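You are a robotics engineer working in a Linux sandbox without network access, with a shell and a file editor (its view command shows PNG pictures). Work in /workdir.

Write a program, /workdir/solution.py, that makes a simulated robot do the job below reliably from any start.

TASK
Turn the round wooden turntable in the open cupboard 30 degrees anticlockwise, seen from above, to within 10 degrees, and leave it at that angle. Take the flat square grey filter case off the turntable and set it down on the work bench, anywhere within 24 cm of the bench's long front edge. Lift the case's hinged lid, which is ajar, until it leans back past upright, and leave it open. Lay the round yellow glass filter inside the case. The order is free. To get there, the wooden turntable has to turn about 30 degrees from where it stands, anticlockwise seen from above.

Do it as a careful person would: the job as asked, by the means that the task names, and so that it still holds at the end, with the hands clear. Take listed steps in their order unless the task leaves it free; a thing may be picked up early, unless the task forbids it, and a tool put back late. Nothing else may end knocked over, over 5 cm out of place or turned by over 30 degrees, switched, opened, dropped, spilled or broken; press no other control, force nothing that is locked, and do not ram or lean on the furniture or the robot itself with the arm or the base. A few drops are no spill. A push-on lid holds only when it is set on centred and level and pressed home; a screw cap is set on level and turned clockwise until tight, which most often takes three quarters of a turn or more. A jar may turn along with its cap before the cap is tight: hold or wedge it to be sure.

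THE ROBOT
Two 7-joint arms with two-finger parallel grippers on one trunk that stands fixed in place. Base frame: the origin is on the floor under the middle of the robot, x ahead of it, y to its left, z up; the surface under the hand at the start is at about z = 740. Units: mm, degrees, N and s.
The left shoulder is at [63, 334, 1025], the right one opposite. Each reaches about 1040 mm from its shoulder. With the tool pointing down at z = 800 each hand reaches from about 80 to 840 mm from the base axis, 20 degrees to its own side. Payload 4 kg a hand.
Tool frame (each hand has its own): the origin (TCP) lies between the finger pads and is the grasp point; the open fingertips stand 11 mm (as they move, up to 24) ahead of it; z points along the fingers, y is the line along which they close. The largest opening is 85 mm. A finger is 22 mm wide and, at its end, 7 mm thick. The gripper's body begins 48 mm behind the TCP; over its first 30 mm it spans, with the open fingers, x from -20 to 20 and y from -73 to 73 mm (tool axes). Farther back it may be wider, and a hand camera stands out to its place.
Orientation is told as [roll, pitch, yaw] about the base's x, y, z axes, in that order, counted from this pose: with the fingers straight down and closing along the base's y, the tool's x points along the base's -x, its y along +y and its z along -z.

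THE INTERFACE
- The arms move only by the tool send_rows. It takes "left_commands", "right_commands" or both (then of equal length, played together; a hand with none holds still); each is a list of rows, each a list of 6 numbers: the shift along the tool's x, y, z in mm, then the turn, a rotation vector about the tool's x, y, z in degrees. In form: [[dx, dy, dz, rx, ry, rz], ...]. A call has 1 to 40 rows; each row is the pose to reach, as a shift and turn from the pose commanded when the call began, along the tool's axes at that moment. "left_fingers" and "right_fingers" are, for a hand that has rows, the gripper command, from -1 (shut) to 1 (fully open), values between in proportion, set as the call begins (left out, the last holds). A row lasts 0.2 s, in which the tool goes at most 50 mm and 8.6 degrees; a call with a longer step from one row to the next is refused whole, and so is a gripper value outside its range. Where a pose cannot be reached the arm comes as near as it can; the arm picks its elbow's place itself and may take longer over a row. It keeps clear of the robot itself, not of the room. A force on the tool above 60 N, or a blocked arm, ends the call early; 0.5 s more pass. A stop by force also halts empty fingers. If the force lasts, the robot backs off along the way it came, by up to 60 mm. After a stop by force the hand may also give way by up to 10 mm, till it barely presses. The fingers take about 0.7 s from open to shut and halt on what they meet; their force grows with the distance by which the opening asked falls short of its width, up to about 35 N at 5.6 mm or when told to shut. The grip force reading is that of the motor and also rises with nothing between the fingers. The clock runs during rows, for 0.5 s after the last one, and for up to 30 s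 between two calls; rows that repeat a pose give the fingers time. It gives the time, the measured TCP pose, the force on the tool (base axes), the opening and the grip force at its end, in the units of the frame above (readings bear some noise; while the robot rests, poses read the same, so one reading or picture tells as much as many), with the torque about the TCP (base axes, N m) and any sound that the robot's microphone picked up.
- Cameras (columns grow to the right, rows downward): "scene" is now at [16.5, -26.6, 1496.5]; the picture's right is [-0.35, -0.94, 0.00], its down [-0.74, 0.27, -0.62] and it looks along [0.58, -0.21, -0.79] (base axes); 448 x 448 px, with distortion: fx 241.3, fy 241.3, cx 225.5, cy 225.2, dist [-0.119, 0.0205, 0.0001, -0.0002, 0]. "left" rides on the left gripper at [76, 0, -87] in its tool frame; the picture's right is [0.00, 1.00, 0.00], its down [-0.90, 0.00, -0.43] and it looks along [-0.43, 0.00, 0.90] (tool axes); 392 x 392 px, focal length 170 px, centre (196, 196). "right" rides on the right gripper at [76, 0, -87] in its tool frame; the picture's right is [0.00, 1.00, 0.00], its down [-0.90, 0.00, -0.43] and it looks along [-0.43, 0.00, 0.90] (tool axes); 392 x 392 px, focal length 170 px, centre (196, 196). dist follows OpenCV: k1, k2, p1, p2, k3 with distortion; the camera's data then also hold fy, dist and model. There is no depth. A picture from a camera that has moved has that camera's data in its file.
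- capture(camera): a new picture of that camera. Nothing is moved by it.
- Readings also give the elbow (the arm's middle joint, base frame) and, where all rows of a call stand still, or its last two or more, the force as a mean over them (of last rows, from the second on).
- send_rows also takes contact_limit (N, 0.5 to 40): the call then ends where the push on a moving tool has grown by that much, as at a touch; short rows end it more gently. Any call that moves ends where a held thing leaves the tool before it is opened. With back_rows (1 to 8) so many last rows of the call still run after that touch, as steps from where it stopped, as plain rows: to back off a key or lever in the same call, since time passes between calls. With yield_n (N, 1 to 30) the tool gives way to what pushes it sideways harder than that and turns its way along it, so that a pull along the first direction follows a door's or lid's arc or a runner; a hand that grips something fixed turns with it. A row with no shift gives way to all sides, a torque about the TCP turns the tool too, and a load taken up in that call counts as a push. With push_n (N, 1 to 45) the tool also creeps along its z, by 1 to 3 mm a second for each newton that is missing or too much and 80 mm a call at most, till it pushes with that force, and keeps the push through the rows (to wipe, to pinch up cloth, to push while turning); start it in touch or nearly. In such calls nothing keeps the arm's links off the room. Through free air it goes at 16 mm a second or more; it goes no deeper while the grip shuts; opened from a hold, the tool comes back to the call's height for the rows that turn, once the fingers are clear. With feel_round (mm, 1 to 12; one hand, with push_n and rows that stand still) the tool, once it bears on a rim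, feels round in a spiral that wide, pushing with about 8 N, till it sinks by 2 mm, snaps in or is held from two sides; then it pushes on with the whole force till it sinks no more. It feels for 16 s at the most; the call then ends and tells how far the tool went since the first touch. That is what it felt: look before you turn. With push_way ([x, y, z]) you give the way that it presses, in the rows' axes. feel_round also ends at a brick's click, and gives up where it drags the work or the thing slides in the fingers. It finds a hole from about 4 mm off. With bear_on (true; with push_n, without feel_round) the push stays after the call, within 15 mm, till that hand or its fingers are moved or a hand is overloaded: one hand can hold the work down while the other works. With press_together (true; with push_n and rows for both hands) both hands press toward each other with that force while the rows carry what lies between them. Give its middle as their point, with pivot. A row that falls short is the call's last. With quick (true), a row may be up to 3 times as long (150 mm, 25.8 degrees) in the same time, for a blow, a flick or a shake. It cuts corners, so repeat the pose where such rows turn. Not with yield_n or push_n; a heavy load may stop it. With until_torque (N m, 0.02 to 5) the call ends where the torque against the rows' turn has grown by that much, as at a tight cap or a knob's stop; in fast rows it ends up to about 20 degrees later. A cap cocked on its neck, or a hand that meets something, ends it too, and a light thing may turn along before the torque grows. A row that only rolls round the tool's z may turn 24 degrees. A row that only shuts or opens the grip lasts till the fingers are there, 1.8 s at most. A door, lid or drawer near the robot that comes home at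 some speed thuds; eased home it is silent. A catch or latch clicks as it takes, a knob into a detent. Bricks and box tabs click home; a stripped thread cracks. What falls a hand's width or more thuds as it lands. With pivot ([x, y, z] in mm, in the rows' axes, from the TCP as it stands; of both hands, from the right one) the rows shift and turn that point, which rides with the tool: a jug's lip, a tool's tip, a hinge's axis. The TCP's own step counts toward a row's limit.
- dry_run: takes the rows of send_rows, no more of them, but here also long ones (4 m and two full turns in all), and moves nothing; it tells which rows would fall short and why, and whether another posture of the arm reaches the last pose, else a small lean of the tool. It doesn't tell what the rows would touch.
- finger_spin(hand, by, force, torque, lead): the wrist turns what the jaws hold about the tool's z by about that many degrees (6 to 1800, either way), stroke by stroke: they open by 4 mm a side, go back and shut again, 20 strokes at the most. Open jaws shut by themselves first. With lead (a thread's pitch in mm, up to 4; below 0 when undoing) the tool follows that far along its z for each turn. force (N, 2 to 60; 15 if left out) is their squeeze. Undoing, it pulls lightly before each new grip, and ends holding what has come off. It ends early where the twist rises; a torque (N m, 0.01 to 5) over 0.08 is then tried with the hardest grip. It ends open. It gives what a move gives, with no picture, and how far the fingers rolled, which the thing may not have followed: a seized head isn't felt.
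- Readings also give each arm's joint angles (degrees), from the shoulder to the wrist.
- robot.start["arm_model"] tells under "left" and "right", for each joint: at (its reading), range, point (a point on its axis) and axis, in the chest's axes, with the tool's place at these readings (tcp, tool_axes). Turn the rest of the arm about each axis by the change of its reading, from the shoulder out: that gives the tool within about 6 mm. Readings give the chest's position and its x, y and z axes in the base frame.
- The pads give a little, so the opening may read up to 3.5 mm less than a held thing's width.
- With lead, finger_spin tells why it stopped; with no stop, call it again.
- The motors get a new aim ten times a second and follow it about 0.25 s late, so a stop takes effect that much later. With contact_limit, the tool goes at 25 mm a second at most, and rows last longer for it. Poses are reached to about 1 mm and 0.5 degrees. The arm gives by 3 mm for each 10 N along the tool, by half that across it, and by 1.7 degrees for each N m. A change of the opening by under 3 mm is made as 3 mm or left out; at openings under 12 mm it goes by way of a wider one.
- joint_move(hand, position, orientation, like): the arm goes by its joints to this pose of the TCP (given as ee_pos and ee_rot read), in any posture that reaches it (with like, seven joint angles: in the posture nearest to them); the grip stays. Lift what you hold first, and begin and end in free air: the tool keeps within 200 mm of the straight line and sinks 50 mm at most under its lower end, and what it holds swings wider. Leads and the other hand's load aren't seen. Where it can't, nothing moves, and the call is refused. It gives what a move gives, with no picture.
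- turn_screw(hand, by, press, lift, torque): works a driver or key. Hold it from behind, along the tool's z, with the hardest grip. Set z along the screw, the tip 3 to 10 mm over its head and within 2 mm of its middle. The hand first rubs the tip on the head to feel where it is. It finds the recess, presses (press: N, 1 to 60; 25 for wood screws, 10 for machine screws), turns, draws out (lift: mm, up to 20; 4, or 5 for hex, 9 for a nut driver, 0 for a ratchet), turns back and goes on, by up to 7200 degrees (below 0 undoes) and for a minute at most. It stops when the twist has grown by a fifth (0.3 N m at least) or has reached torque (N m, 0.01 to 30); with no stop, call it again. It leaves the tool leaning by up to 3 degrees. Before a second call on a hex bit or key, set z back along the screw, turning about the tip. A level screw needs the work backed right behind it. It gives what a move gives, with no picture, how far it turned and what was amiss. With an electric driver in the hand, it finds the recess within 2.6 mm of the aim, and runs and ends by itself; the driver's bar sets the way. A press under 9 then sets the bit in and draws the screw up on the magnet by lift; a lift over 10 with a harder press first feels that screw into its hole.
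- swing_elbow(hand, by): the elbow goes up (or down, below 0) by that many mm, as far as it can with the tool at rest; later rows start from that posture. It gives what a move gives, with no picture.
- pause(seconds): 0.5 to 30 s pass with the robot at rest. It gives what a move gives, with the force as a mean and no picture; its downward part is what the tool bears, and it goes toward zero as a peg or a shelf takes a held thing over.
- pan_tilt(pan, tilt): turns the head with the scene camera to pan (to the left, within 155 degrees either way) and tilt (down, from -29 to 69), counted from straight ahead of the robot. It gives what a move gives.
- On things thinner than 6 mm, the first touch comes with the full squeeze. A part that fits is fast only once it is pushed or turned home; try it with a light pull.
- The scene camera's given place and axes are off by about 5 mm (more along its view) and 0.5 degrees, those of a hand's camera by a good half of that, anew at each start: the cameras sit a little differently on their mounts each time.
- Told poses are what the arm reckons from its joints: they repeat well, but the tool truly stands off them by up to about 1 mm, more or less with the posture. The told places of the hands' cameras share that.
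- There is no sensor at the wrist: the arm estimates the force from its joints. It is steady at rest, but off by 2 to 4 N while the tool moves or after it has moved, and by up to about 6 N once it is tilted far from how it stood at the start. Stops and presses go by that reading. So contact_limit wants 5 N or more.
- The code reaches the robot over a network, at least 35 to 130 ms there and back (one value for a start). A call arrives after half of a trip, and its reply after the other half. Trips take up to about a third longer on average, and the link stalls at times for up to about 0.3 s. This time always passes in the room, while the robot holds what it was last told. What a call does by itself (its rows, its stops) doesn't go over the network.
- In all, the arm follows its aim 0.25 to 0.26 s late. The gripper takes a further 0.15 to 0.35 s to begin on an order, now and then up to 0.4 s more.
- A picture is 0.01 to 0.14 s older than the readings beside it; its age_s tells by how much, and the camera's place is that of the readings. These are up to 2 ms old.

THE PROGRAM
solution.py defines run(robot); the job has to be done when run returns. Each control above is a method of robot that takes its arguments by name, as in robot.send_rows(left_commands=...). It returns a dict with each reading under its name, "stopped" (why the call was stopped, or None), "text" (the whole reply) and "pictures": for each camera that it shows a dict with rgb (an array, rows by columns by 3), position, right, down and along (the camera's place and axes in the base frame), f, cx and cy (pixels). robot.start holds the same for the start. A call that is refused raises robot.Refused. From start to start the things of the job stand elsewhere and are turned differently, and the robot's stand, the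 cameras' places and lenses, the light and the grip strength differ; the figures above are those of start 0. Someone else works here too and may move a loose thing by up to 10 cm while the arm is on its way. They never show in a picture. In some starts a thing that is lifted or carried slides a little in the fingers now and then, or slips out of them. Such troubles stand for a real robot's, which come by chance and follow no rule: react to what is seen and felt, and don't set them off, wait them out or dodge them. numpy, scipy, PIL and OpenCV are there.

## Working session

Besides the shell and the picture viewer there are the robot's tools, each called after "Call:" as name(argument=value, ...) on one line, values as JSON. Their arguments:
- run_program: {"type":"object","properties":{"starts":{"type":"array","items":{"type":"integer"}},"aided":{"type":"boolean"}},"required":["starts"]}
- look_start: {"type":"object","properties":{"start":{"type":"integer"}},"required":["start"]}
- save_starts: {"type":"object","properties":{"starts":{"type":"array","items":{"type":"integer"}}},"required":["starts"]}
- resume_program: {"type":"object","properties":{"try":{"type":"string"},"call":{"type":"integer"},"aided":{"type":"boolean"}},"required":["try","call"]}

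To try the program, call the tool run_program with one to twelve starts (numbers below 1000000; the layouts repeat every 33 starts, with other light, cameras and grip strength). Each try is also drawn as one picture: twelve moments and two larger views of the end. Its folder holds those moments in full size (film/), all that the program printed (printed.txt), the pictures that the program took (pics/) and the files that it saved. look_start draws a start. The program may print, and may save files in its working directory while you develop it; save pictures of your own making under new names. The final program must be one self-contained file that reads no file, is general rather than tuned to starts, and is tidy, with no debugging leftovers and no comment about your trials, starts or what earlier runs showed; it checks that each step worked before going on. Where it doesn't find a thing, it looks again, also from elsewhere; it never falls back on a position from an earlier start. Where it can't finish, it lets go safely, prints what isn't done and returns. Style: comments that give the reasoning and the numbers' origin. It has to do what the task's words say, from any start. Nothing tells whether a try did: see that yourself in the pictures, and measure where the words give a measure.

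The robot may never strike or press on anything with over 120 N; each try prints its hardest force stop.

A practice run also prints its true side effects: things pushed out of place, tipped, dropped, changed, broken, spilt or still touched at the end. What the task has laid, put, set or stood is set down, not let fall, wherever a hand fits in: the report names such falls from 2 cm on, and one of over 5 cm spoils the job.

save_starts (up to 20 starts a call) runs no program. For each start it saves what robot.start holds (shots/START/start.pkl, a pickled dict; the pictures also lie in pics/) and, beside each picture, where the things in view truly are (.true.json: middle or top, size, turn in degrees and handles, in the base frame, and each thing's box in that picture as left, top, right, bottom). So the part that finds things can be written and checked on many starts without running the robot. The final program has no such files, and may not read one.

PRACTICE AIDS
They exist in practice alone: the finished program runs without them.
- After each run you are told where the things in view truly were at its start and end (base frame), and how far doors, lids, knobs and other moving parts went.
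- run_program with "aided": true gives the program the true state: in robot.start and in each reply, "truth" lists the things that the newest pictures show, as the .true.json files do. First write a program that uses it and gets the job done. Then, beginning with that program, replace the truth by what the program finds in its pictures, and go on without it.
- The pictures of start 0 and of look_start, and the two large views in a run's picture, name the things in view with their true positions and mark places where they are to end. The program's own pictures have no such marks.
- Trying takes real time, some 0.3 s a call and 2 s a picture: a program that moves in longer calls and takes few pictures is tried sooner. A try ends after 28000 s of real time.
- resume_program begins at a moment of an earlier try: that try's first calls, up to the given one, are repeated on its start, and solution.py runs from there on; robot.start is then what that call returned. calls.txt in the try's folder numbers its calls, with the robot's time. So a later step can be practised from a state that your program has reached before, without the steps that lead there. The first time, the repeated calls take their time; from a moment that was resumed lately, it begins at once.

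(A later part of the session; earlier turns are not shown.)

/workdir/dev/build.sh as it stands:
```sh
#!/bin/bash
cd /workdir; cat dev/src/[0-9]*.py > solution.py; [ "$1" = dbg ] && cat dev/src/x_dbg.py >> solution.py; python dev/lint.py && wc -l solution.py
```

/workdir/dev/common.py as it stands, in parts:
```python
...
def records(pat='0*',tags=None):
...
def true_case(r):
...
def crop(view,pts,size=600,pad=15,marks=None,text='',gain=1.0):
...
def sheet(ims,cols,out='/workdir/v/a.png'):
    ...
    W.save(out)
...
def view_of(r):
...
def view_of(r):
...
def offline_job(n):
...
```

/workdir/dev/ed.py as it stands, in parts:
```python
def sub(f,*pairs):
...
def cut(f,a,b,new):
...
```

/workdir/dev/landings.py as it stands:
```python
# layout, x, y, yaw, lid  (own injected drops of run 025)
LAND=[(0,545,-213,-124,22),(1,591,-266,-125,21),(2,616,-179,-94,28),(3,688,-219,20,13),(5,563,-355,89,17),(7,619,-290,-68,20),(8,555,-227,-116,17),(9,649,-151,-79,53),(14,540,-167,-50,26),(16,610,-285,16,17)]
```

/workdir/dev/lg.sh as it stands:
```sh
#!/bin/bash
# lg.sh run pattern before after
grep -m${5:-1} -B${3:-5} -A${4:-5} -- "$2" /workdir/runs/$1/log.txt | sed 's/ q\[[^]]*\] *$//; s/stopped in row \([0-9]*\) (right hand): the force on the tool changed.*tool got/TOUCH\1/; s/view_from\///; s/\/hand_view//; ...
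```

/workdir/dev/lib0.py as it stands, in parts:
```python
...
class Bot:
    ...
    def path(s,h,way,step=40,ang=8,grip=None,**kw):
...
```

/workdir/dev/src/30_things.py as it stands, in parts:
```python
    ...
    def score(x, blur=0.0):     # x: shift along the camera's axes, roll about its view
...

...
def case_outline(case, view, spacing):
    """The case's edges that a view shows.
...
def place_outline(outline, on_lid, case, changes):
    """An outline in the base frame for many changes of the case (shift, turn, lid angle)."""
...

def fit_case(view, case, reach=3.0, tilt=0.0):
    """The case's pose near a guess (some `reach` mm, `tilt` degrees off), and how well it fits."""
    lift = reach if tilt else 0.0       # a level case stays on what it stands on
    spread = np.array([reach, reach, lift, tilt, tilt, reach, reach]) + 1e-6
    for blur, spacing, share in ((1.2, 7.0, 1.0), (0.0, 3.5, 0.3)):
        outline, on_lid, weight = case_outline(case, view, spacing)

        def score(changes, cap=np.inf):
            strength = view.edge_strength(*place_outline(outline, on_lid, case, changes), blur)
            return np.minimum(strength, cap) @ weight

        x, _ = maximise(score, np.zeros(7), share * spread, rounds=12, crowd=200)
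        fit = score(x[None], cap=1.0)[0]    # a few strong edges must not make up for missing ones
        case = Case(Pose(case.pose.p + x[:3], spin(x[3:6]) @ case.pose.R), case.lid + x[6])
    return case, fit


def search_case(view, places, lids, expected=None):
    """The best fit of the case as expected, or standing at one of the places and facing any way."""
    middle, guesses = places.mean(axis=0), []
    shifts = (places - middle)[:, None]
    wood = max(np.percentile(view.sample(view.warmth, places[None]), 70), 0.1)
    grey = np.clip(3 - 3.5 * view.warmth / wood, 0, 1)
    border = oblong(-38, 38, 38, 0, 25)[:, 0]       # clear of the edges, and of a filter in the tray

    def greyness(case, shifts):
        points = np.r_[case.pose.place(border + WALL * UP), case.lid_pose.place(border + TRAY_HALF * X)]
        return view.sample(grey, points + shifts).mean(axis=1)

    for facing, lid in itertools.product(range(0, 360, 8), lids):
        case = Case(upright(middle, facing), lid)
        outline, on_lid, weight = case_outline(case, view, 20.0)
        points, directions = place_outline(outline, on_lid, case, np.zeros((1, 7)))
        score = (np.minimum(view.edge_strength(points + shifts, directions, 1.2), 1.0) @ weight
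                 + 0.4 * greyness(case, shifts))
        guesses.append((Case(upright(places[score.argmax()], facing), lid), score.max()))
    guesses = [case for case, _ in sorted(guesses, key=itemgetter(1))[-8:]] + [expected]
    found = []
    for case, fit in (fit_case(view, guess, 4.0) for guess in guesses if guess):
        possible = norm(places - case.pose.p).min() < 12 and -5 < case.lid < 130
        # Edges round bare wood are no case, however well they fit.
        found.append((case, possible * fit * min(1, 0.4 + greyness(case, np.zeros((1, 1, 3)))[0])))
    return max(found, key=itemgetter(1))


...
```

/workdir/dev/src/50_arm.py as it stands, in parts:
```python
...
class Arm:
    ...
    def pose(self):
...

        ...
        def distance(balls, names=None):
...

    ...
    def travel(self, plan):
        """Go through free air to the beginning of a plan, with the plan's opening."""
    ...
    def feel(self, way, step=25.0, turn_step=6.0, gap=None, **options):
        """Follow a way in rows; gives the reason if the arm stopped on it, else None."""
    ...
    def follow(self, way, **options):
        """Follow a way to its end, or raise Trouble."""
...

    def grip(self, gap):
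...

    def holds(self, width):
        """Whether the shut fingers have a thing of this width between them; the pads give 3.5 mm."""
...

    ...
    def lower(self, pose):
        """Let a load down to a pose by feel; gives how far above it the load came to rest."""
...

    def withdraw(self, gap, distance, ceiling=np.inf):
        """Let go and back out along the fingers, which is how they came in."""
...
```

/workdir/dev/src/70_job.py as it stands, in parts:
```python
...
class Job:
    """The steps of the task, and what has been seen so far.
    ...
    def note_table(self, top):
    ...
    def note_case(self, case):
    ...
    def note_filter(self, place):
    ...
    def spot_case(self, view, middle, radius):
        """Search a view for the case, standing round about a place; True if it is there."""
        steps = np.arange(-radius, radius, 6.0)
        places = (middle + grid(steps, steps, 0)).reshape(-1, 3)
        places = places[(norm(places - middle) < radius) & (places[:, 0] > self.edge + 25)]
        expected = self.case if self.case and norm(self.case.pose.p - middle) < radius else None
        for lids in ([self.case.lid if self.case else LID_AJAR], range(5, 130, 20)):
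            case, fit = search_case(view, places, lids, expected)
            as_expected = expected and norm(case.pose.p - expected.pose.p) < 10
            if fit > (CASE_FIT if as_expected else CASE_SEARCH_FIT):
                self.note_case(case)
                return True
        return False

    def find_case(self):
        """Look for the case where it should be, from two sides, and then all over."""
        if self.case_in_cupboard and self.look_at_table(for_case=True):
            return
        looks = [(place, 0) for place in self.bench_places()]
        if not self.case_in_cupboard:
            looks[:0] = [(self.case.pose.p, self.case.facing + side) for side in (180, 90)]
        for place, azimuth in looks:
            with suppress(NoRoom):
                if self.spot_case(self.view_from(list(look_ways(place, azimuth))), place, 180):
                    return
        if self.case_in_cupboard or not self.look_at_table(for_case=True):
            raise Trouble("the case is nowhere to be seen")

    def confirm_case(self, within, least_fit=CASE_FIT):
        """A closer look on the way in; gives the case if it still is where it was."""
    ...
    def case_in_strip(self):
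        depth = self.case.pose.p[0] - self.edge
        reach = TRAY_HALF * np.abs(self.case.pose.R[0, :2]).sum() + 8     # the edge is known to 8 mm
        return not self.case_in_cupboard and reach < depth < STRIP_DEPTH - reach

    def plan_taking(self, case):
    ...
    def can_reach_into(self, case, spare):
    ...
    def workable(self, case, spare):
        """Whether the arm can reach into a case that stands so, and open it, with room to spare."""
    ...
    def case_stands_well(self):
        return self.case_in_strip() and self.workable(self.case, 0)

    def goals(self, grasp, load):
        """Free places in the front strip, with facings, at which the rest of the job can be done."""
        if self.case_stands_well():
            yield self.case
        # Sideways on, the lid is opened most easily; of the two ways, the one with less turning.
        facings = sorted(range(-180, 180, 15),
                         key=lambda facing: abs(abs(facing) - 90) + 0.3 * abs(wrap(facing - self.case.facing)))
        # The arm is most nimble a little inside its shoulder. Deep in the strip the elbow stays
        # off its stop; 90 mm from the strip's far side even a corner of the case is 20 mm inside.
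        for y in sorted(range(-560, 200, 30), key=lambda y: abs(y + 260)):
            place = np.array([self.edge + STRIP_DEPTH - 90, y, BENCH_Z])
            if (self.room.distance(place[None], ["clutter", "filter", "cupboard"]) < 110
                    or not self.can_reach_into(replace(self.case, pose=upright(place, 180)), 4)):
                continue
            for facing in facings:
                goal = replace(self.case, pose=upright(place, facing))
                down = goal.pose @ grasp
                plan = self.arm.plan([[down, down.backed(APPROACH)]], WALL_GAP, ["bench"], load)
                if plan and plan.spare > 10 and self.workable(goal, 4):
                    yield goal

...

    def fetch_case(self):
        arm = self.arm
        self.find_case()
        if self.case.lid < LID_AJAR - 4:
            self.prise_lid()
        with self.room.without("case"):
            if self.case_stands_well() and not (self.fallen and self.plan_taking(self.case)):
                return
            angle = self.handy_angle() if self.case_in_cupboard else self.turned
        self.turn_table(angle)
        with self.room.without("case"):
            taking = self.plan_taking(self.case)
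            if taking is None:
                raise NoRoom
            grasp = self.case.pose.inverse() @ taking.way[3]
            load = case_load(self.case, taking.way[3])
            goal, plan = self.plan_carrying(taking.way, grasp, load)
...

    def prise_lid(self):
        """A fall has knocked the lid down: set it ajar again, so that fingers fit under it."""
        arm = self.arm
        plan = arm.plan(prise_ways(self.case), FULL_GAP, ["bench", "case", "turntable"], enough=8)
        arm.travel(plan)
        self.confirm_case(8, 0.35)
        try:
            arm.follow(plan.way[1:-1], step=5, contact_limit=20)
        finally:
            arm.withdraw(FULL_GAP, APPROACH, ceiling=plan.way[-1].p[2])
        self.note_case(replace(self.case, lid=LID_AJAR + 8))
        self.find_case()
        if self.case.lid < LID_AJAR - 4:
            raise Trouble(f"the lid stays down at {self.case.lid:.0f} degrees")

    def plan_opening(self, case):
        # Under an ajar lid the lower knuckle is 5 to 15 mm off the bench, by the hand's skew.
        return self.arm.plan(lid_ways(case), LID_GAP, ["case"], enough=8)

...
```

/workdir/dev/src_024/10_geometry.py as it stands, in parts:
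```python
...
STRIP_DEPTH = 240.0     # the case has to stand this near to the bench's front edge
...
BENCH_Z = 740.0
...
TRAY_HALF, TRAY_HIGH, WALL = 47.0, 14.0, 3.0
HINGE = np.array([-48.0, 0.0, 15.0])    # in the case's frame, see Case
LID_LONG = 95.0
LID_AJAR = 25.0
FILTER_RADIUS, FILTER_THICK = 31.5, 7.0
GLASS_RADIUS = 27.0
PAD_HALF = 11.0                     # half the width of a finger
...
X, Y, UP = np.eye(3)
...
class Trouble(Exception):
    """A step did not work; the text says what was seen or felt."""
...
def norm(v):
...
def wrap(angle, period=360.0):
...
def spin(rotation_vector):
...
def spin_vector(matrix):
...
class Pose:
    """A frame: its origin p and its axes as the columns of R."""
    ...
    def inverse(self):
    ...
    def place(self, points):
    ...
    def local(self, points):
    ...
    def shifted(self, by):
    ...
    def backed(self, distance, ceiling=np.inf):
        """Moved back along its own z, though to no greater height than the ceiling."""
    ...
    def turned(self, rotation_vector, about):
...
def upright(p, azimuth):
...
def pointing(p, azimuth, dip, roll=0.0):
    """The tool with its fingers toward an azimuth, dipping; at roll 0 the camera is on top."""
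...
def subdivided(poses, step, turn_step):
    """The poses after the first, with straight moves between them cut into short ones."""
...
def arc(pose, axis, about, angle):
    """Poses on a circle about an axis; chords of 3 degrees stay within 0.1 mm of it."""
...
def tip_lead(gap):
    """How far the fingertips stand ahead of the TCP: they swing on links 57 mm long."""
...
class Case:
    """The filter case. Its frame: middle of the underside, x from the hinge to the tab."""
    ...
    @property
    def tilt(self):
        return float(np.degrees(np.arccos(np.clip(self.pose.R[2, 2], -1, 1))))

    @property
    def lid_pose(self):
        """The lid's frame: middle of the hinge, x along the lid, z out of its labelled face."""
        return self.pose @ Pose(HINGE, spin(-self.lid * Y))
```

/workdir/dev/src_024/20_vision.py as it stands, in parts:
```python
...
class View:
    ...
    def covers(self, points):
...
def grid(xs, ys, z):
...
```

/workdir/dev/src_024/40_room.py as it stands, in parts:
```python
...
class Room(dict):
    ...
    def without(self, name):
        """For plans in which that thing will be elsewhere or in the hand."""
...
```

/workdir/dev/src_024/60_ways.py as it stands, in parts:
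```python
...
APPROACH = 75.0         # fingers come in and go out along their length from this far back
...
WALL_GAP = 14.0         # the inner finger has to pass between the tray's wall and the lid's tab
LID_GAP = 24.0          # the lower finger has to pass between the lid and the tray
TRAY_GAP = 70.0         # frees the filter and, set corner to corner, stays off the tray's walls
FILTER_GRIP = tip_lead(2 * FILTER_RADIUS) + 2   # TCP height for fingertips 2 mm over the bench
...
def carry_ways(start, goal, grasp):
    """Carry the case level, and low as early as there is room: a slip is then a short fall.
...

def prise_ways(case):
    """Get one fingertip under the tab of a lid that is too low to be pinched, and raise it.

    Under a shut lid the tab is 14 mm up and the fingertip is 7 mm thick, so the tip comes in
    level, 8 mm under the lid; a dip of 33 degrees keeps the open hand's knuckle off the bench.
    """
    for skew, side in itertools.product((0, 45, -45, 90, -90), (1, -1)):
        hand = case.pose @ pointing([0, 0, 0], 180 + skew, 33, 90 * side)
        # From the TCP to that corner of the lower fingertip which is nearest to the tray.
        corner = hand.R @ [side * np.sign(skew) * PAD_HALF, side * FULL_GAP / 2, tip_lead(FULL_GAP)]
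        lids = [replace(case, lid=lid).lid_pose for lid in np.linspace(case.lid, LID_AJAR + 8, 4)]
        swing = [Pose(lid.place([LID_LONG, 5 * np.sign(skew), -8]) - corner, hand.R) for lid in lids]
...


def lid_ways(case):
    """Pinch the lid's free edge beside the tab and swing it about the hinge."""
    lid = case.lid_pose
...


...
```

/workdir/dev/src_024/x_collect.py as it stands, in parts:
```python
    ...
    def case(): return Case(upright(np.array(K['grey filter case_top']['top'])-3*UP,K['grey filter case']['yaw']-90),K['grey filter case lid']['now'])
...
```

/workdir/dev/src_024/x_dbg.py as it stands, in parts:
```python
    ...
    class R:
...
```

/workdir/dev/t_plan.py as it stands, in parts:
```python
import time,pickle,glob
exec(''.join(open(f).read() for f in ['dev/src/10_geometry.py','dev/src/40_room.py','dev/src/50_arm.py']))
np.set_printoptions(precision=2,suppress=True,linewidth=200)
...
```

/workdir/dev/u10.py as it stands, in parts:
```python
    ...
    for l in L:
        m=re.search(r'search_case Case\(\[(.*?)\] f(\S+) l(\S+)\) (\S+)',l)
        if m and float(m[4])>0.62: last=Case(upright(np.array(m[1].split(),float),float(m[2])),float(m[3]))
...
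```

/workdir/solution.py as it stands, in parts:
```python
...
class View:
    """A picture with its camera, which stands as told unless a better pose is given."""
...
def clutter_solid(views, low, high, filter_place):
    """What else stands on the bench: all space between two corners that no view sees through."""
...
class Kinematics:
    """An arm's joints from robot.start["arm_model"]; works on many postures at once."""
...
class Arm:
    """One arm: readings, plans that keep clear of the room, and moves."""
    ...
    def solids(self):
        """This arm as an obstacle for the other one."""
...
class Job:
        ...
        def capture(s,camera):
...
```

Call:
run_program(starts=[0,8], aided=true)

```text
start 0: the program ran to its end; ended at 333 s after 134 calls; force stops 0; side effects: none; picture: runs/026_start0/film.png
truly, at the start (base frame, mm): wooden turntable middle [910.0, -190.0, 973.0], turned to -0.0 degrees (shut 0.0, open 360.0); grey filter case middle [834.0, -85.0, 990.0], turned -135.0 degrees; bench front strip top [315.0, 0.0, 740.0], turned -90.0 degrees; grey filter case lid middle [838.0, -88.0, 1020.0], turned to 24.6 degrees (shut 0.0, open 125.0); yellow filter middle [250.0, 65.0, 743.0], turned 54.0 degrees; grey filter case top [835.0, -85.0, 986.0], turned -135.0 degrees; wide-angle lens front cap middle [482.0, 68.0, 841.0], turned -70.0 degrees; wide-angle lens focus ring middle [482.0, 68.0, 804.0], turned to 0.0 degrees (shut 0.0, open 120.0); cupboard wing latch middle [540.0, -545.0, 1172.0], turned to 90.0 degrees (shut 0.0, open 90.0); wide-angle lens middle [482.0, 68.0, 792.0], turned -70.0 degrees; ultra-wide lens front cap middle [480.0, -70.0, 799.0], turned -115.0 degrees
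truly, at the end (base frame, mm): wooden turntable middle [910.0, -190.0, 973.0], turned to 29.8 degrees (shut 0.0, open 360.0); grey filter case middle [339.0, -469.0, 747.0], turned -105.0 degrees; bench front strip top [315.0, 0.0, 740.0], turned -90.0 degrees; grey filter case lid middle [409.0, -488.0, 797.0], turned to 118.3 degrees (shut 0.0, open 125.0); yellow filter middle [341.0, -471.0, 747.0], turned 54.0 degrees; grey filter case top [339.0, -469.0, 743.0], turned -105.0 degrees; ultra-wide lens front cap middle [480.0, -70.0, 799.0], turned -115.0 degrees; ultra-wide lens focus ring middle [480.0, -70.0, 787.0], turned to 0.0 degrees (shut 0.0, open 120.0); ultra-wide lens middle [480.0, -70.0, 771.0], turned -115.0 degrees; ultra-wide lens aperture ring middle [480.0, -70.0, 760.0], turned to 0.0 degrees (shut 0.0, open 51.0); right cupboard door middle [646.0, -455.0, 990.0], turned to 128.0 degrees (shut 0.0, open 128.0); wide-angle lens front cap middle [482.0, 68.0, 841.0], turned -70.0 degrees; reportage lens front cap middle [572.0, 0.0, 829.0], turned -82.0 degrees; wide-angle lens focus ring middle [482.0, 68.0, 804.0], turned to 0.0 degrees (shut 0.0, open 120.0); reportage lens focus ring middle [572.0, 0.0, 799.0], turned to 0.0 degrees (shut 0.0, open 120.0); wide-angle lens middle [482.0, 68.0, 792.0], turned -70.0 degrees
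truly, parts that move: wooden turntable turns from 0 (shut) to 360 (open) degrees: -0 at the start, -0 to 29.8 on the way, 29.8 at the end; grey filter case lid turns from 0 (shut) to 125 (open) degrees: 24.6 at the start, 19.4 to 118.3 on the way, 118.3 at the end; wide-angle lens focus ring turns from 0 (shut) to 120 (open) degrees: 0 at the start, 0 to 0 on the way, 0 at the end; cupboard wing latch turns from 0 (shut) to 90 (open) degrees: 90 at the start, 90 to 90 on the way, 90 at the end; right cupboard door turns from 0 (shut) to 128 (open) degrees: 128 at the start, 128 to 128 on the way, 128 at the end; telephoto lens aperture ring turns from 0 (shut) to 51 (open) degrees: 0 at the start, 0 to 0 on the way, 0 at the end; portrait lens focus ring turns from 0 (shut) to 120 (open) degrees: 0 at the start, 0 to 0 on the way, 0 at the end; telephoto lens focus ring turns from 0 (shut) to 120 (open) degrees: 0 at the start, 0 to 0 on the way, 0 at the end
INJECT row 14 [ 605.1 -212.2  924.9]
setting the case on the bench: injected loss
Done: turntable at 30 degrees, lid at 118 degrees.

start 8: the program ran to its end; ended at 423 s after 140 calls; force stops 0; side effects: none; picture: runs/026_start8/film.png
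truly, at the start (base frame, mm): wooden turntable middle [910.0, -190.0, 973.0], turned to -0.0 degrees (shut 0.0, open 360.0); grey filter case middle [834.0, -85.0, 990.0], turned -135.0 degrees; bench front strip top [315.0, 0.0, 740.0], turned -90.0 degrees; grey filter case lid middle [838.0, -88.0, 1020.0], turned to 24.6 degrees (shut 0.0, open 125.0); yellow filter middle [260.0, 101.0, 743.0], turned -91.0 degrees; grey filter case top [835.0, -85.0, 986.0], turned -135.0 degrees; wide-angle lens front cap middle [482.0, 68.0, 841.0], turned -70.0 degrees; wide-angle lens focus ring middle [482.0, 68.0, 804.0], turned to 0.0 degrees (shut 0.0, open 120.0); wide-angle lens middle [482.0, 68.0, 792.0], turned -70.0 degrees; cupboard wing latch middle [540.0, -545.0, 1172.0], turned to 90.0 degrees (shut 0.0, open 90.0); ultra-wide lens front cap middle [480.0, -70.0, 799.0], turned -115.0 degrees; reportage lens front cap middle [572.0, 0.0, 829.0], turned -82.0 degrees
truly, at the end (base frame, mm): wooden turntable middle [910.0, -190.0, 973.0], turned to 29.1 degrees (shut 0.0, open 360.0); grey filter case middle [339.0, -226.0, 747.0], turned 180.0 degrees; bench front strip top [315.0, 0.0, 740.0], turned -90.0 degrees; grey filter case lid middle [338.0, -299.0, 797.0], turned to 118.6 degrees (shut 0.0, open 125.0); yellow filter middle [339.0, -229.0, 747.0], turned -91.0 degrees; grey filter case top [339.0, -227.0, 743.0], turned 180.0 degrees; ultra-wide lens front cap middle [480.0, -70.0, 799.0], turned -115.0 degrees; ultra-wide lens focus ring middle [480.0, -70.0, 787.0], turned to 0.0 degrees (shut 0.0, open 120.0); ultra-wide lens middle [480.0, -70.0, 771.0], turned -115.0 degrees; ultra-wide lens aperture ring middle [480.0, -70.0, 760.0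], turned to 0.0 degrees (shut 0.0, open 51.0); right cupboard door middle [646.0, -455.0, 990.0], turned to 128.0 degrees (shut 0.0, open 128.0); wide-angle lens front cap middle [482.0, 68.0, 841.0], turned -70.0 degrees; reportage lens front cap middle [572.0, 0.0, 829.0], turned -82.0 degrees; wide-angle lens focus ring middle [482.0, 68.0, 804.0], turned to 0.0 degrees (shut 0.0, open 120.0); reportage lens focus ring middle [572.0, 0.0, 799.0], turned to 0.0 degrees (shut 0.0, open 120.0); wide-angle lens middle [482.0, 68.0, 792.0], turned -70.0 degrees
truly, parts that move: wooden turntable turns from 0 (shut) to 360 (open) degrees: -0 at the start, -0 to 29.1 on the way, 29.1 at the end; grey filter case lid turns from 0 (shut) to 125 (open) degrees: 24.6 at the start, 24.6 to 118.6 on the way, 118.6 at the end; wide-angle lens focus ring turns from 0 (shut) to 120 (open) degrees: 0 at the start, 0 to 0 on the way, 0 at the end; cupboard wing latch turns from 0 (shut) to 90 (open) degrees: 90 at the start, 90 to 90 on the way, 90 at the end; right cupboard door turns from 0 (shut) to 128 (open) degrees: 128 at the start, 128 to 128 on the way, 128 at the end; telephoto lens aperture ring turns from 0 (shut) to 51 (open) degrees: 0 at the start, 0 to 0 on the way, 0 at the end; ultra-wide lens focus ring turns from 0 (shut) to 120 (open) degrees: 0 at the start, 0 to 0 on the way, 0 at the end; telephoto lens focus ring turns from 0 (shut) to 120 (open) degrees: 0 at the start, 0 to 0 on the way, 0 at the end
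setting the case on the bench: stopped in row 5 (right hand): the held thing left the tool; the commanded pose is now the measured one
Done: turntable at 29 degrees, lid at 122 degrees.
```

```bash
cd /workdir && dev/lg.sh 025_start4 INJECT 1 2 | cut -c1-120; cat > dev/u11.py <<'E'
import sys; sys.path.insert(0,'dev')
from common import *
ims=[]
for run in ('026_start0','026_start8','023_start1'):
    for r in records(run):
        if r['cam']!='right' or 'grey filter case lid' not in r['truth'] or not r['mount']: continue
        v=view_of(r); c=true_case(r); t=c.lid_pose.place([98,0,0]); d=norm(t-v.pose.p)
        if d<190 and v.covers(t) and c.lid_pose.local(v.pose.p)[2]<60:
            c,f=fit_case(v,c)
            if f<0.5: continue
            P=c.lid_pose.place([[x,y,z] for x in (94.3,102) for y in (-11.5,11.5) for z in (1.75,-1.25)])
            ims.append((d,crop(v,P,300,14,P,f"{c.lid_pose.local(v.pose.p).round()} l{c.lid:.0f}")))
ims.sort(key=lambda a:a[0]); print(len(ims)); sheet([i for _,i in ims[::max(1,len(ims)//12)][:12]],4)
E
python dev/u11.py
```

```text
 [14] feel t78.0 [ 798. -221.9 1024.7] gap 2.9 F[-2.8, -0.3, -0.5]
INJECT row 7 [ 665. -221.7 1024.6]
 [14] feel injected loss t82.5 [ 660.4 -238.7 980.8] gap 0.0 F[-3.5, -1.4, -0.1]
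 [14] feel t83.6 [ 660.4 -238.7 980.9] gap 14.0 F[-3.6, -1.3, -0.1]
19
```

View /workdir/v/a.png

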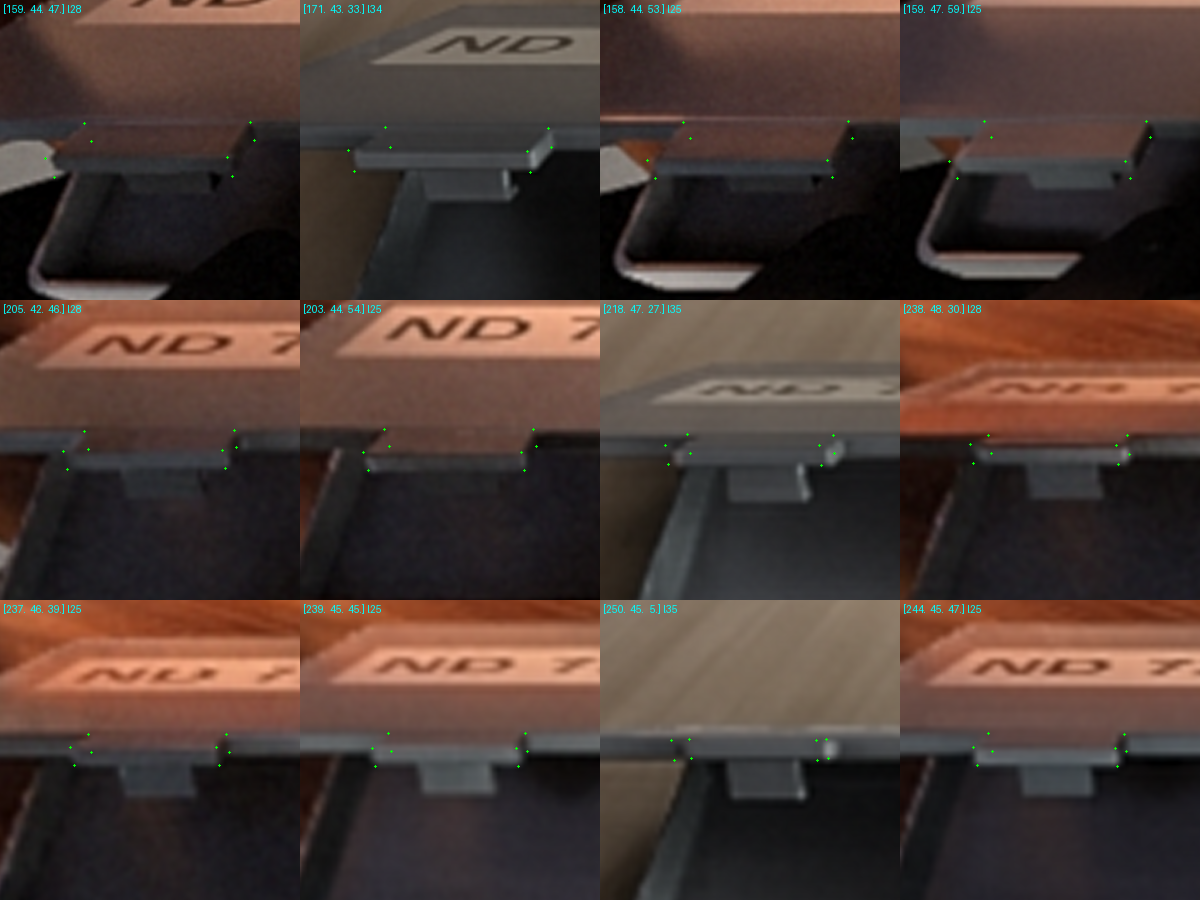

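```bash
cd /workdir && grep 'search_case\|^PIC' runs/024_start122/log.txt | tail -n +12 | cut -c1-100 | sed 's/  */ /g' | tr '\n' ';' | sed 's/PIC/\nPIC/g; s/search_case Case//g; s/fetch_case.find_case.view_from.hand_view//g'; cat > dev/u12.py <<'E'
import sys; sys.path.insert(0,'dev')
from common import *
ims=[]; P=np.array([666,-121,750.])
for i,r in enumerate(records('024_start122')):
    if i<7 or r['cam']!='right': continue
    v=view_of(r)
    if v.covers(P): ims.append(crop(v,P+np.array([[a,b,0] for a in (-65,65) for b in (-65,65)]),380,2,None,f'{i} {norm(P-v.pose.p):.0f}'))
sheet(ims[:6],3)
E
python dev/u12.py
```

```text
 [75] ([ 669.1 -117. 740. ] f-1.3 l-1.8) 0.60 ;
PIC 8  ; [80] ([809.6 -80.3 740. ] f179.7 l14.6) 0.46 ; [94] ([ 841. -130.8 740. ] f-179.6 l32.8) 0.40 ;
PIC 9  ; [97] ([ 225. -193.7 740. ] f-3.5 l25.3) 0.23 ; [109] ([ 216. -185.1 740. ] f43.4 l69.4) 0.26 ;
PIC 10  ; [112] ([236.8 92.6 740. ] f-91.7 l13.2) 0.24 ; [126] ([247.8 -53.7 740. ] f-0.2 l66.7) 0.41 ;
PIC 11  ; [129] ([244. 109.6 740. ] f180.0 l3.9) 0.25 ; [141] ([214.9 104.6 740. ] f-0.7 l65.7) 0.43 ;
PIC 12  ; [145] ([ 448.8 -193.4 740. ] f76.9 l20.7) 0.19 ; [160] ([ 443.6 -178.5 740. ] f169.6 l0.7) 0.24 ;
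PIC 13  ; [164] ([ 667. -121.6 740. ] f-90.9 l-2.7) 0.55 ; [176] ([ 669.1 -120.7 740. ] f-1.6 l108.1) 0.72 ;
PIC 14  ; [181] ([ 668.6 -120.9 740. ] f-0.8 l106.7) 0.55 ;
PIC 15  ; [185] ([ 668.4 -120.9 740. ] f-1.0 l106.6) 0.56 ;
PIC 16  ; [189] ([ 668.5 -121. 740. ] f-0.9 l106.7) 0.56 ;
PIC 17 look_at_table/view_from/hand_view ;
```

View /workdir/v/a.png

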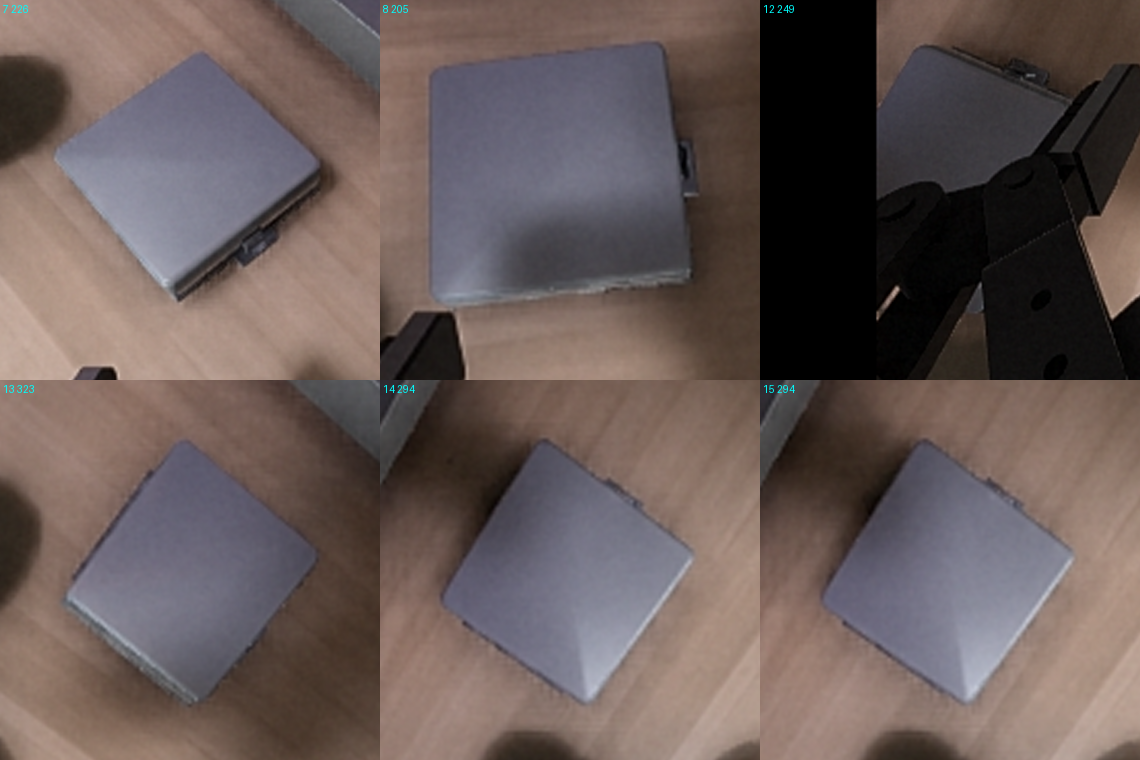

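```bash
cd /workdir && grep -n "tilt" dev/src/[0-9]*.py | cut -c1-140 && python - <<'E'
import sys; sys.path.insert(0,'dev')
from ed import *
sub('10_geometry.py',
("""LID_AJAR = 25.0
""","""LID_AJAR, LID_DOWN = 25.0, 2.6      # down, it rests on its catch
TAB_WIDE = 23.0                     # the tab stands 8 mm out from the middle of the lid's free edge
"""),
("""    def tilt(self):
        return float(np.degrees(np.arccos(np.clip(self.pose.R[2, 2], -1, 1))))
""","""    def upturned(self):
        return self.pose.R[2, 2] < 0
"""),
("""        return self.pose @ Pose(HINGE, spin(-self.lid * Y))
""",'''        return self.pose @ Pose(HINGE, spin(-self.lid * Y))


def lying_case(place, facing, lid):
    """The case as it lies on a place; with no lid angle, upside down on its lid."""
    if lid is not None:
        return Case(upright(place, facing), lid)
    lid_pose = upright(place, facing) @ Pose(HINGE * X + WALL * UP, spin(180 * X))
    return Case(lid_pose @ Pose(HINGE, spin(-LID_DOWN * Y)).inverse(), LID_DOWN)
'''))
sub('30_things.py',
('''def fit_case(view, case, reach=3.0, tilt=0.0):
    """The case's pose near a guess (some `reach` mm, `tilt` degrees off), and how well it fits."""
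    lift = reach if tilt else 0.0       # a level case stays on what it stands on
    spread = np.array([reach, reach, lift, tilt, tilt, reach, reach]) + 1e-6
''','''def fit_case(view, case, reach=3.0):
    """The case's pose near a guess (some `reach` mm and degrees off), and how well it fits."""
    spread = reach * np.array([1, 1, 0, 0, 0, 1, not case.upturned]) + 1e-6     # it stays on its ground
'''),
('''    """The best fit of the case as expected, or standing at one of the places and facing any way."""''',
 '''    """The best fit of the case as expected, or lying at one of the places and facing any way."""'''),
("case = Case(upright(middle, facing), lid)","case = lying_case(middle, facing, lid)"),
("(Case(upright(places[score.argmax()], facing), lid), score.max())","(lying_case(places[score.argmax()], facing, lid), score.max())"),
("norm(places - case.pose.p).min() < 12","norm((places - case.pose.p)[:, :2]).min() < 12"))
E
cat > dev/u13.py <<'E'
import sys; sys.path.insert(0,'dev')
from common import *
P=np.array([666,-121,740.]); ims=[]
for i,r in enumerate(records('024_start122')):
    if i not in (7,8,13,14): continue
    v=view_of(r); o=[]
    for f in (-92,-2,88,178):
        c,fit=fit_case(v,lying_case(P,f,None)); o.append(f'{c.pose.p} {c.facing:.0f} {fit:.2f}')
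        if f==-92:
            ol,on,w=case_outline(c,v,5); pts=place_outline(ol,on,c,np.zeros((1,7)))[0][0]; ims.append(crop(v,pts,380,8,pts))
    steps=np.arange(-100,100,6.); pl=(P+[20,-30,0]+grid(steps,steps,0)).reshape(-1,3)
    c,fit=search_case(v,pl,[None,*range(5,130,20)]); print(i,o,'|',c.pose.p,round(c.facing),c.lid,c.upturned,round(fit,2))
sheet(ims,4)
E
python dev/u13.py
```

```text
dev/src/10_geometry.py:165:    def tilt(self):
dev/src/30_things.py:82:def fit_case(view, case, reach=3.0, tilt=0.0):
dev/src/30_things.py:83:    """The case's pose near a guess (some `reach` mm, `tilt` degrees off), and how well it fits."""
dev/src/30_things.py:84:    lift = reach if tilt else 0.0       # a level case stays on what it stands on
dev/src/30_things.py:85:    spread = np.array([reach, reach, lift, tilt, tilt, reach, reach]) + 1e-6
dev/src/70_job.py:49:        for pan, tilt in ((-10, 50), (-35, 45), (20, 55)):
dev/src/70_job.py:50:            self.robot.pan_tilt(pan=pan, tilt=tilt)
7 ['[ 666.74 -119.81  760.16] -92 0.79', '[ 666.99 -118.67  760.16] -2 0.61', '[ 666.93 -117.69  760.16] 89 0.65', '[ 666.94 -118.82  760.16] 179 0.64'] | [ 666.75 -119.8   760.16] -92 2.5999989739329195 True 0.79
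8 ['[ 666.08 -120.78  760.16] -92 0.72', '[ 664.43 -119.95  760.16] -1 0.55', '[ 666.6  -120.17  760.16] 89 0.58', '[ 667.19 -119.95  760.16] 179 0.62'] | [ 666.08 -120.78  760.16] -92 2.5999994413237904 True 0.72
13 ['[ 664.94 -116.93  760.16] -92 0.77', '[ 665.75 -117.36  760.16] -2 0.67', '[ 664.92 -119.37  760.16] 89 0.73', '[ 664.85 -117.43  760.16] 178 0.74'] | [ 664.91 -116.93  760.16] -92 2.600000276105484 True 0.77
14 ['[ 666.65 -121.54  760.16] -91 0.78', '[ 666.7  -119.08  760.16] -2 0.74', '[ 666.93 -119.27  760.16] 88 0.74', '[ 666.98 -122.17  760.16] 179 0.72'] | [ 666.66 -121.53  760.16] -91 2.600000299919068 True 0.78
```

View /workdir/v/a.png

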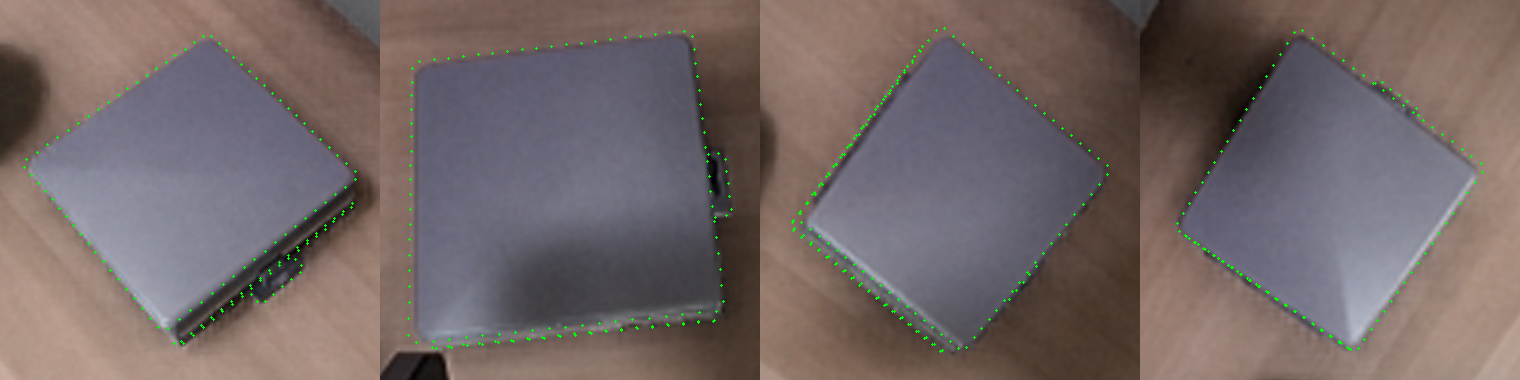

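```bash
cd /workdir && python - <<'E'
import sys; sys.path.insert(0,'dev')
from ed import *
cut('60_ways.py','def prise_ways(case):','def lid_ways','''def tab_ways(case):
    """Pinch the lid's tab by its sides from above, which can be done whichever way the case faces.

    Each way leads from a look at the whole case, down in front of the tab, to the pinch.
    """
    lid = case.lid_pose
    # An upturned case has its tab flat on the bench, where only upright fingers get at it.
    for dip, turn in [(90, 0)] if case.upturned else itertools.product((90, 65), (180, 0)):
        hand = pointing(lid.place(LID_LONG * X), case.facing + turn, dip)
        # The square at the pads' end lies over the tab and just short of the lid's edge.
        out = lid.R[:, 0] * (PAD_HALF / np.abs(lid.R[:, 0] @ hand.R).max() - 1)
        pinch = hand.shifted(out).backed(tip_lead(TAB_WIDE) - (WALL - 1 if case.upturned else PAD_HALF))
        front = pinch.shifted(10 * lid.R[:, 0])
        lookout = Pose(np.r_[case.pose.p[:2], pinch.p[2]], pinch.R).backed(70).shifted(-45 * pinch.R[:, 0])
        yield [lookout, front.backed(45), front, pinch]


def drag_tracks(case, goal):
    """The lid's poses while the case is dragged to a goal, or to where it rolls over onto it."""
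    start, end = case.lid_pose, replace(goal, lid=case.lid).lid_pose
    if case.upturned:
        end = lying_case(goal.pose.place(-ROLL_OVER * X), goal.facing + 180, None).lid_pose
    turn = spin_vector(end.R @ start.R.T)
    shift = (end @ start.inverse()).place(case.pose.p) - case.pose.p
    for aside, share in itertools.product((0, -90, 90), (0.5, 0, 1)):
        yield subdivided([start, start.turned(share * turn, case.pose.p).shifted(shift / 3 + aside * Y), end], 30, 12)


def righting_way(case, lid, pinch):
    """With the tab held, raise a lid that is down, or stand an upturned case on its hinge."""
    if not case.upturned:
        swing = arc(pinch, -lid.R[:, 1], lid.p, max(LID_AJAR + 5 - case.lid, 0))
        return [*swing, swing[-1].backed(APPROACH)]
    swing = arc(pinch, lid.R[:, 1], lid.p, STAND_ANGLE)
    return [*swing, swing[-1].shifted(APPROACH * UP)]


''')
sub('60_ways.py',("""TRAY_GAP = 70.0 ""","""TAB_GAP = 38.0          # 7 mm of play on either side of the tab
ROLL_OVER, STAND_ANGLE = 113.0, 94.0
TRAY_GAP = 70.0 """))
cut('70_job.py','    def prise_lid(self):','    def plan_opening','')
cut('70_job.py','    def goals(self, grasp, load):','    def fetch_case','''    def goals(self, can_bring=lambda goal: True):
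        """Free places in the front strip, with facings, at which the rest of the job can be done."""
        case = replace(self.case, lid=max(self.case.lid, LID_AJAR))
        if self.case_in_strip() and self.workable(case, 0):
            yield case
        # Sideways on, the lid is opened most easily; of the two ways, the one with less turning.
        facings = sorted(range(-180, 180, 15),
                         key=lambda facing: abs(abs(facing) - 90) + 0.3 * abs(wrap(facing - case.facing)))
        # The arm is most nimble a little inside its shoulder. Deep in the strip the elbow stays
        # off its stop; 90 mm from the strip's far side even a corner of the case is 20 mm inside.
        for y in sorted(range(-560, 200, 30), key=lambda y: abs(y + 260)):
            place = np.array([self.edge + STRIP_DEPTH - 90, y, BENCH_Z])
            if (self.room.distance(place[None], ["clutter", "filter", "cupboard"]) < 110
                    or not self.can_reach_into(replace(case, pose=upright(place, 180)), 4)):
                continue
            for facing in facings:
                goal = replace(case, pose=upright(place, facing))
                if can_bring(goal) and self.workable(goal, 4):
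                    yield goal

    def plan_carrying(self, taking, grasp, load):
        """A goal for the case, and a plan that goes on from its taking to there in rows alone."""
        def can_set_down(goal):
            down = goal.pose @ grasp
            plan = self.arm.plan([[down, down.backed(APPROACH)]], WALL_GAP, ["bench"], load)
            return plan and plan.spare > 10

        for goal in itertools.islice(self.goals(can_set_down), 20):
            carries = carry_ways(taking[-1] @ grasp.inverse(), goal.pose, grasp)
            plan = self.arm.plan((taking + carry for carry in carries), WALL_GAP, ["turntable", "bench"], load, 10)
            if plan:
                return goal, plan
        raise Trouble("there is no free place for the case")

    def plan_dragging(self, case):
        """A goal for a case on the bench, and a plan that brings it there by its tab; or no plan."""
        approaches = [way for way in tab_ways(case) if self.arm.plan([way], TAB_GAP, ["bench"])]
        middle = case.lid_pose.local(case.pose.p)

        def ways(goal):
            for track, approach in itertools.product(drag_tracks(case, goal), approaches):
                # The corners reach 67 mm from the middle; a case that lies nearer has to move away.
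                room = self.room.distance(np.array([lid.place(middle) for lid in [case.lid_pose, *track]]),
                                          set(self.room) - {"bench"})
                if room[1:].min() > min(room[0], 75):
                    drag = [lid @ case.lid_pose.inverse() @ approach[-1] for lid in track]
                    yield approach + drag + righting_way(case, track[-1], drag[-1])

        for goal in itertools.islice(self.goals(lambda goal: abs(goal.pose.R[0, 0]) < 0.01), 12 * bool(approaches)):
            plan = self.arm.plan(ways(goal), TAB_GAP, ["bench"], enough=5)
            if plan:
                return goal, plan
        return None, None

    def straighten_case(self):
        """Put a case that has fallen or been moved to rights by its tab; False if that cannot be had."""
        arm, seen = self.arm, self.case
        # With the lid down the case looks much the same from all sides, so the fingers feel for the tab.
        for turn in (0, 180, 90, -90) if seen.lid < 2 * LID_DOWN else (0,):
            case = replace(seen, pose=seen.pose.turned(turn * UP, seen.pose.p))
            with self.room.without("case"):
                goal, plan = self.plan_dragging(case)
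            if not plan:
                continue
            arm.travel(plan)
            self.note_case(case)
            self.note_case(self.confirm_case(12))
            above, front, pinch = (self.case.lid_pose @ case.lid_pose.inverse() @ pose for pose in plan.way[1:4])
            try:
                arm.follow([above])
                arm.follow([front], step=5, contact_limit=10)
                arm.feel([pinch], step=3, contact_limit=6)
                if case.upturned:
                    arm.lower(pinch)
                arm.grip(0)
                if arm.holds(TAB_WIDE):
                    arm.follow(plan.way[4:-1], step=15)
                    self.note_case(goal)
                    return True
            finally:
                arm.withdraw(TAB_GAP, APPROACH)
        self.note_case(seen)
        return False

''')
sub('70_job.py',("""        if self.case.lid < LID_AJAR - 4:
            self.prise_lid()
        with self.room.without("case"):
            if self.case_stands_well() and not (self.fallen and self.plan_taking(self.case)):
                return
""","""        if not self.case_in_cupboard and not self.case_stands_well() and self.straighten_case():
            self.find_case()
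        if self.case.lid < LID_AJAR - 4:
            raise Trouble("the case lies upside down" if self.case.upturned else "the case's lid is down")
        stands_well = self.case_stands_well()
        with self.room.without("case"):
            if stands_well and not (self.fallen and self.plan_taking(self.case)):
                return
"""),
("""        return self.case_in_strip() and self.workable(self.case, 0)
""","""        with self.room.without("case"):
            return self.case_in_strip() and self.case.lid > LID_AJAR - 4 and self.workable(self.case, 0)
"""),
("return not self.case_in_cupboard and reach <","return not (self.case_in_cupboard or self.case.upturned) and reach <"))
E
cat >> dev/landings.py <<'E'
UPS=[(4,753,-133,96),(6,574,-154,67),(23,666,-121,-92)]
E
cat > dev/t_land.py <<'E'
import sys; sys.path.insert(0,'dev')
from common import *
from landings import *
for n,c in [(n,lying_case([x,y,740],yaw-90,lid)) for n,x,y,yaw,lid in LAND]+[(n,lying_case([x,y,740],f,None)) for n,x,y,f in UPS]:
    j=offline_job(n); j.note_case(c); t=time.time(); j.room.pop('case')
    ap=[(p and round(p.spare)) for w in tab_ways(c) for p in [j.arm.plan([w],TAB_GAP,['bench'])]]
    g,p=j.plan_dragging(c)
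    print(n,c.upturned,ap,p and (g.pose.p,round(g.facing),round(p.spare)),f'{time.time()-t:.0f}s',flush=True)
E
timeout 570 python dev/t_land.py
```

```text
0 False [41, 41, 21, None] (array([ 340., -230.,  740.]), 90, 15) 2s
1 False [40, 40, 16, None] (array([ 390., -260.,  740.]), 90, 27) 1s
2 False [74, 27, 49, None] (array([ 340., -230.,  740.]), 90, 18) 2s
3 False [36, 14, None, 41] (array([ 390., -260.,  740.]), -90, 24) 1s
5 False [14, None, None, 18] (array([ 340., -230.,  740.]), -90, 10) 1s
7 False [73, 26, 33, None] (array([ 340., -230.,  740.]), -90, 9) 1s
8 False [52, 52, 26, None] (array([ 340., -230.,  740.]), 90, 12) 2s
9 False [11, 20, 60, None] (array([ 340., -230.,  740.]), -90, 11) 1s
14 False [52, 52, 21, 12] (array([ 340., -230.,  740.]), -90, 11) 1s
16 False [23, None, None, 36] (array([ 340., -230.,  740.]), -90, 7) 1s
4 True [None] None 0s
6 True [10] (array([ 340., -230.,  740.]), 90, 4) 3s
23 True [32] (array([ 340., -230.,  740.]), 90, 4) 3s
```

```bash
cd /workdir && tail -3 runs/025_start6/calls.txt && cat > dev/mkresume.py <<'E'
"""mkresume.py RUN LAYOUT x y [extra.py]: solution.py that goes on from the end of a QUICK injection run."""
import sys,subprocess,base64,zlib; sys.path.insert(0,'dev')
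from common import *
run,n=sys.argv[1],int(sys.argv[2]); R=list(records(run)); j=offline_job(n)
st=j.robot.start; st={k:v for k,v in st.items() if k!='truth'}; st['pictures']={k:st['pictures'][k] for k in ('left','right')}
for p in st['pictures'].values(): p['rgb']=cv2.imencode('.jpg',np.asarray(p['rgb'],np.uint8),[1,92])[1].tobytes()
import re; g=float(re.search(r'grain_direction (\S+)',open(f'runs/{run}/log.txt').read())[1])
blob=base64.b64encode(zlib.compress(pickle.dumps(dict(st=st,mount=[m.tolist() for m in R[-1]['mount']],top=j.top.tolist(),F=j.filter.tolist(),g=g,at=list(map(float,sys.argv[3:5]))))))
subprocess.run('dev/build.sh dbg',shell=True)
open('solution.py','a').write(f'''
import pickle,zlib,base64
_B=pickle.loads(zlib.decompress(base64.b64decode({blob!r})))
for _p in _B['st']['pictures'].values(): _p['rgb']=cv2.imdecode(np.frombuffer(_p['rgb'],np.uint8),1)
_K=Kinematics.__init__
Kinematics.__init__=lambda s,start,side:_K(s,start if 'arm_model' in start else _B['st'],side)
def _survey(j):
    print('arm_model' in j.robot.start)
    j.mount=Pose(*map(np.array,_B['mount'])); top=np.array(_B['top']); j.note_table(top); j.edge=top[0]-720; j.note_filter(np.array(_B['F']))
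    j.room['idle arm']=j.idle_arm.solids(); j.first_grain,j.turned=_B['g'],30
    j.room['clutter']=[clutter_solid([View(p) for p in _B['st']['pictures'].values()],np.array([j.edge+15,-500,744]),np.array([top[0]-160,450,890]),j.filter)]
    j.note_case(Case(upright([*_B['at'],740],165),25)); j.fallen=True
Job.survey=_survey
'''+(open(sys.argv[5]).read() if len(sys.argv)>5 else ''))
E
cat > dev/src/x_watch.py <<'E'

_w=Arm.withdraw
def _withdraw(self,gap,distance,**k):
    if gap!=TAB_GAP or not self.holds(TAB_WIDE): return _w(self,gap,distance,**k)
    def show(t):
        d=self.robot.capture(camera='scene'); print(t,self.pose.p,self.gap,self.reading['right_wrist_force'],[(x.get('centre'),x.get('tilt'),x.get('now')) for x in d.get('truth',[]) if 'filter case' in x['name'] and 'centre' in x])
    self.robot.pan_tilt(pan=-35,tilt=62); show('stood')
    self.robot.pause(seconds=2); show('2s')
    P=self.pose; self.feel([P.shifted(20*UP)]); self.robot.pause(seconds=3); show('lifted')
    self.feel([P],step=5,contact_limit=8); show('back')
    self.grip(gap); show('open'); self.robot.pause(seconds=2); show('2s')
    self.feel([self.pose.backed(distance)]); show('out'); raise SystemError
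Arm.withdraw=_withdraw
E
python - <<'E'
import sys; sys.path.insert(0,'dev')
from ed import *
sub('70_job.py',("for lids in ([self.case.lid if self.case else LID_AJAR], range(5, 130, 20)):","for lids in ([self.case.lid if self.case else LID_AJAR], [None, *range(5, 130, 20)]):"),
("looks[:0] = [(self.case.pose.p, self.case.facing + side) for side in (180, 90)]","looks[:0] = [(np.r_[self.case.pose.p[:2], BENCH_Z], self.case.facing + side) for side in (180, 90)]"))
E
python dev/mkresume.py 025_start6 6 650 -170 dev/src/x_watch.py
```

```text
42 93.8 s joint_move
43 95.0 s pan_tilt
44 95.1 s capture
ATTR? pop
ATTR? get
1545 solution.py
```

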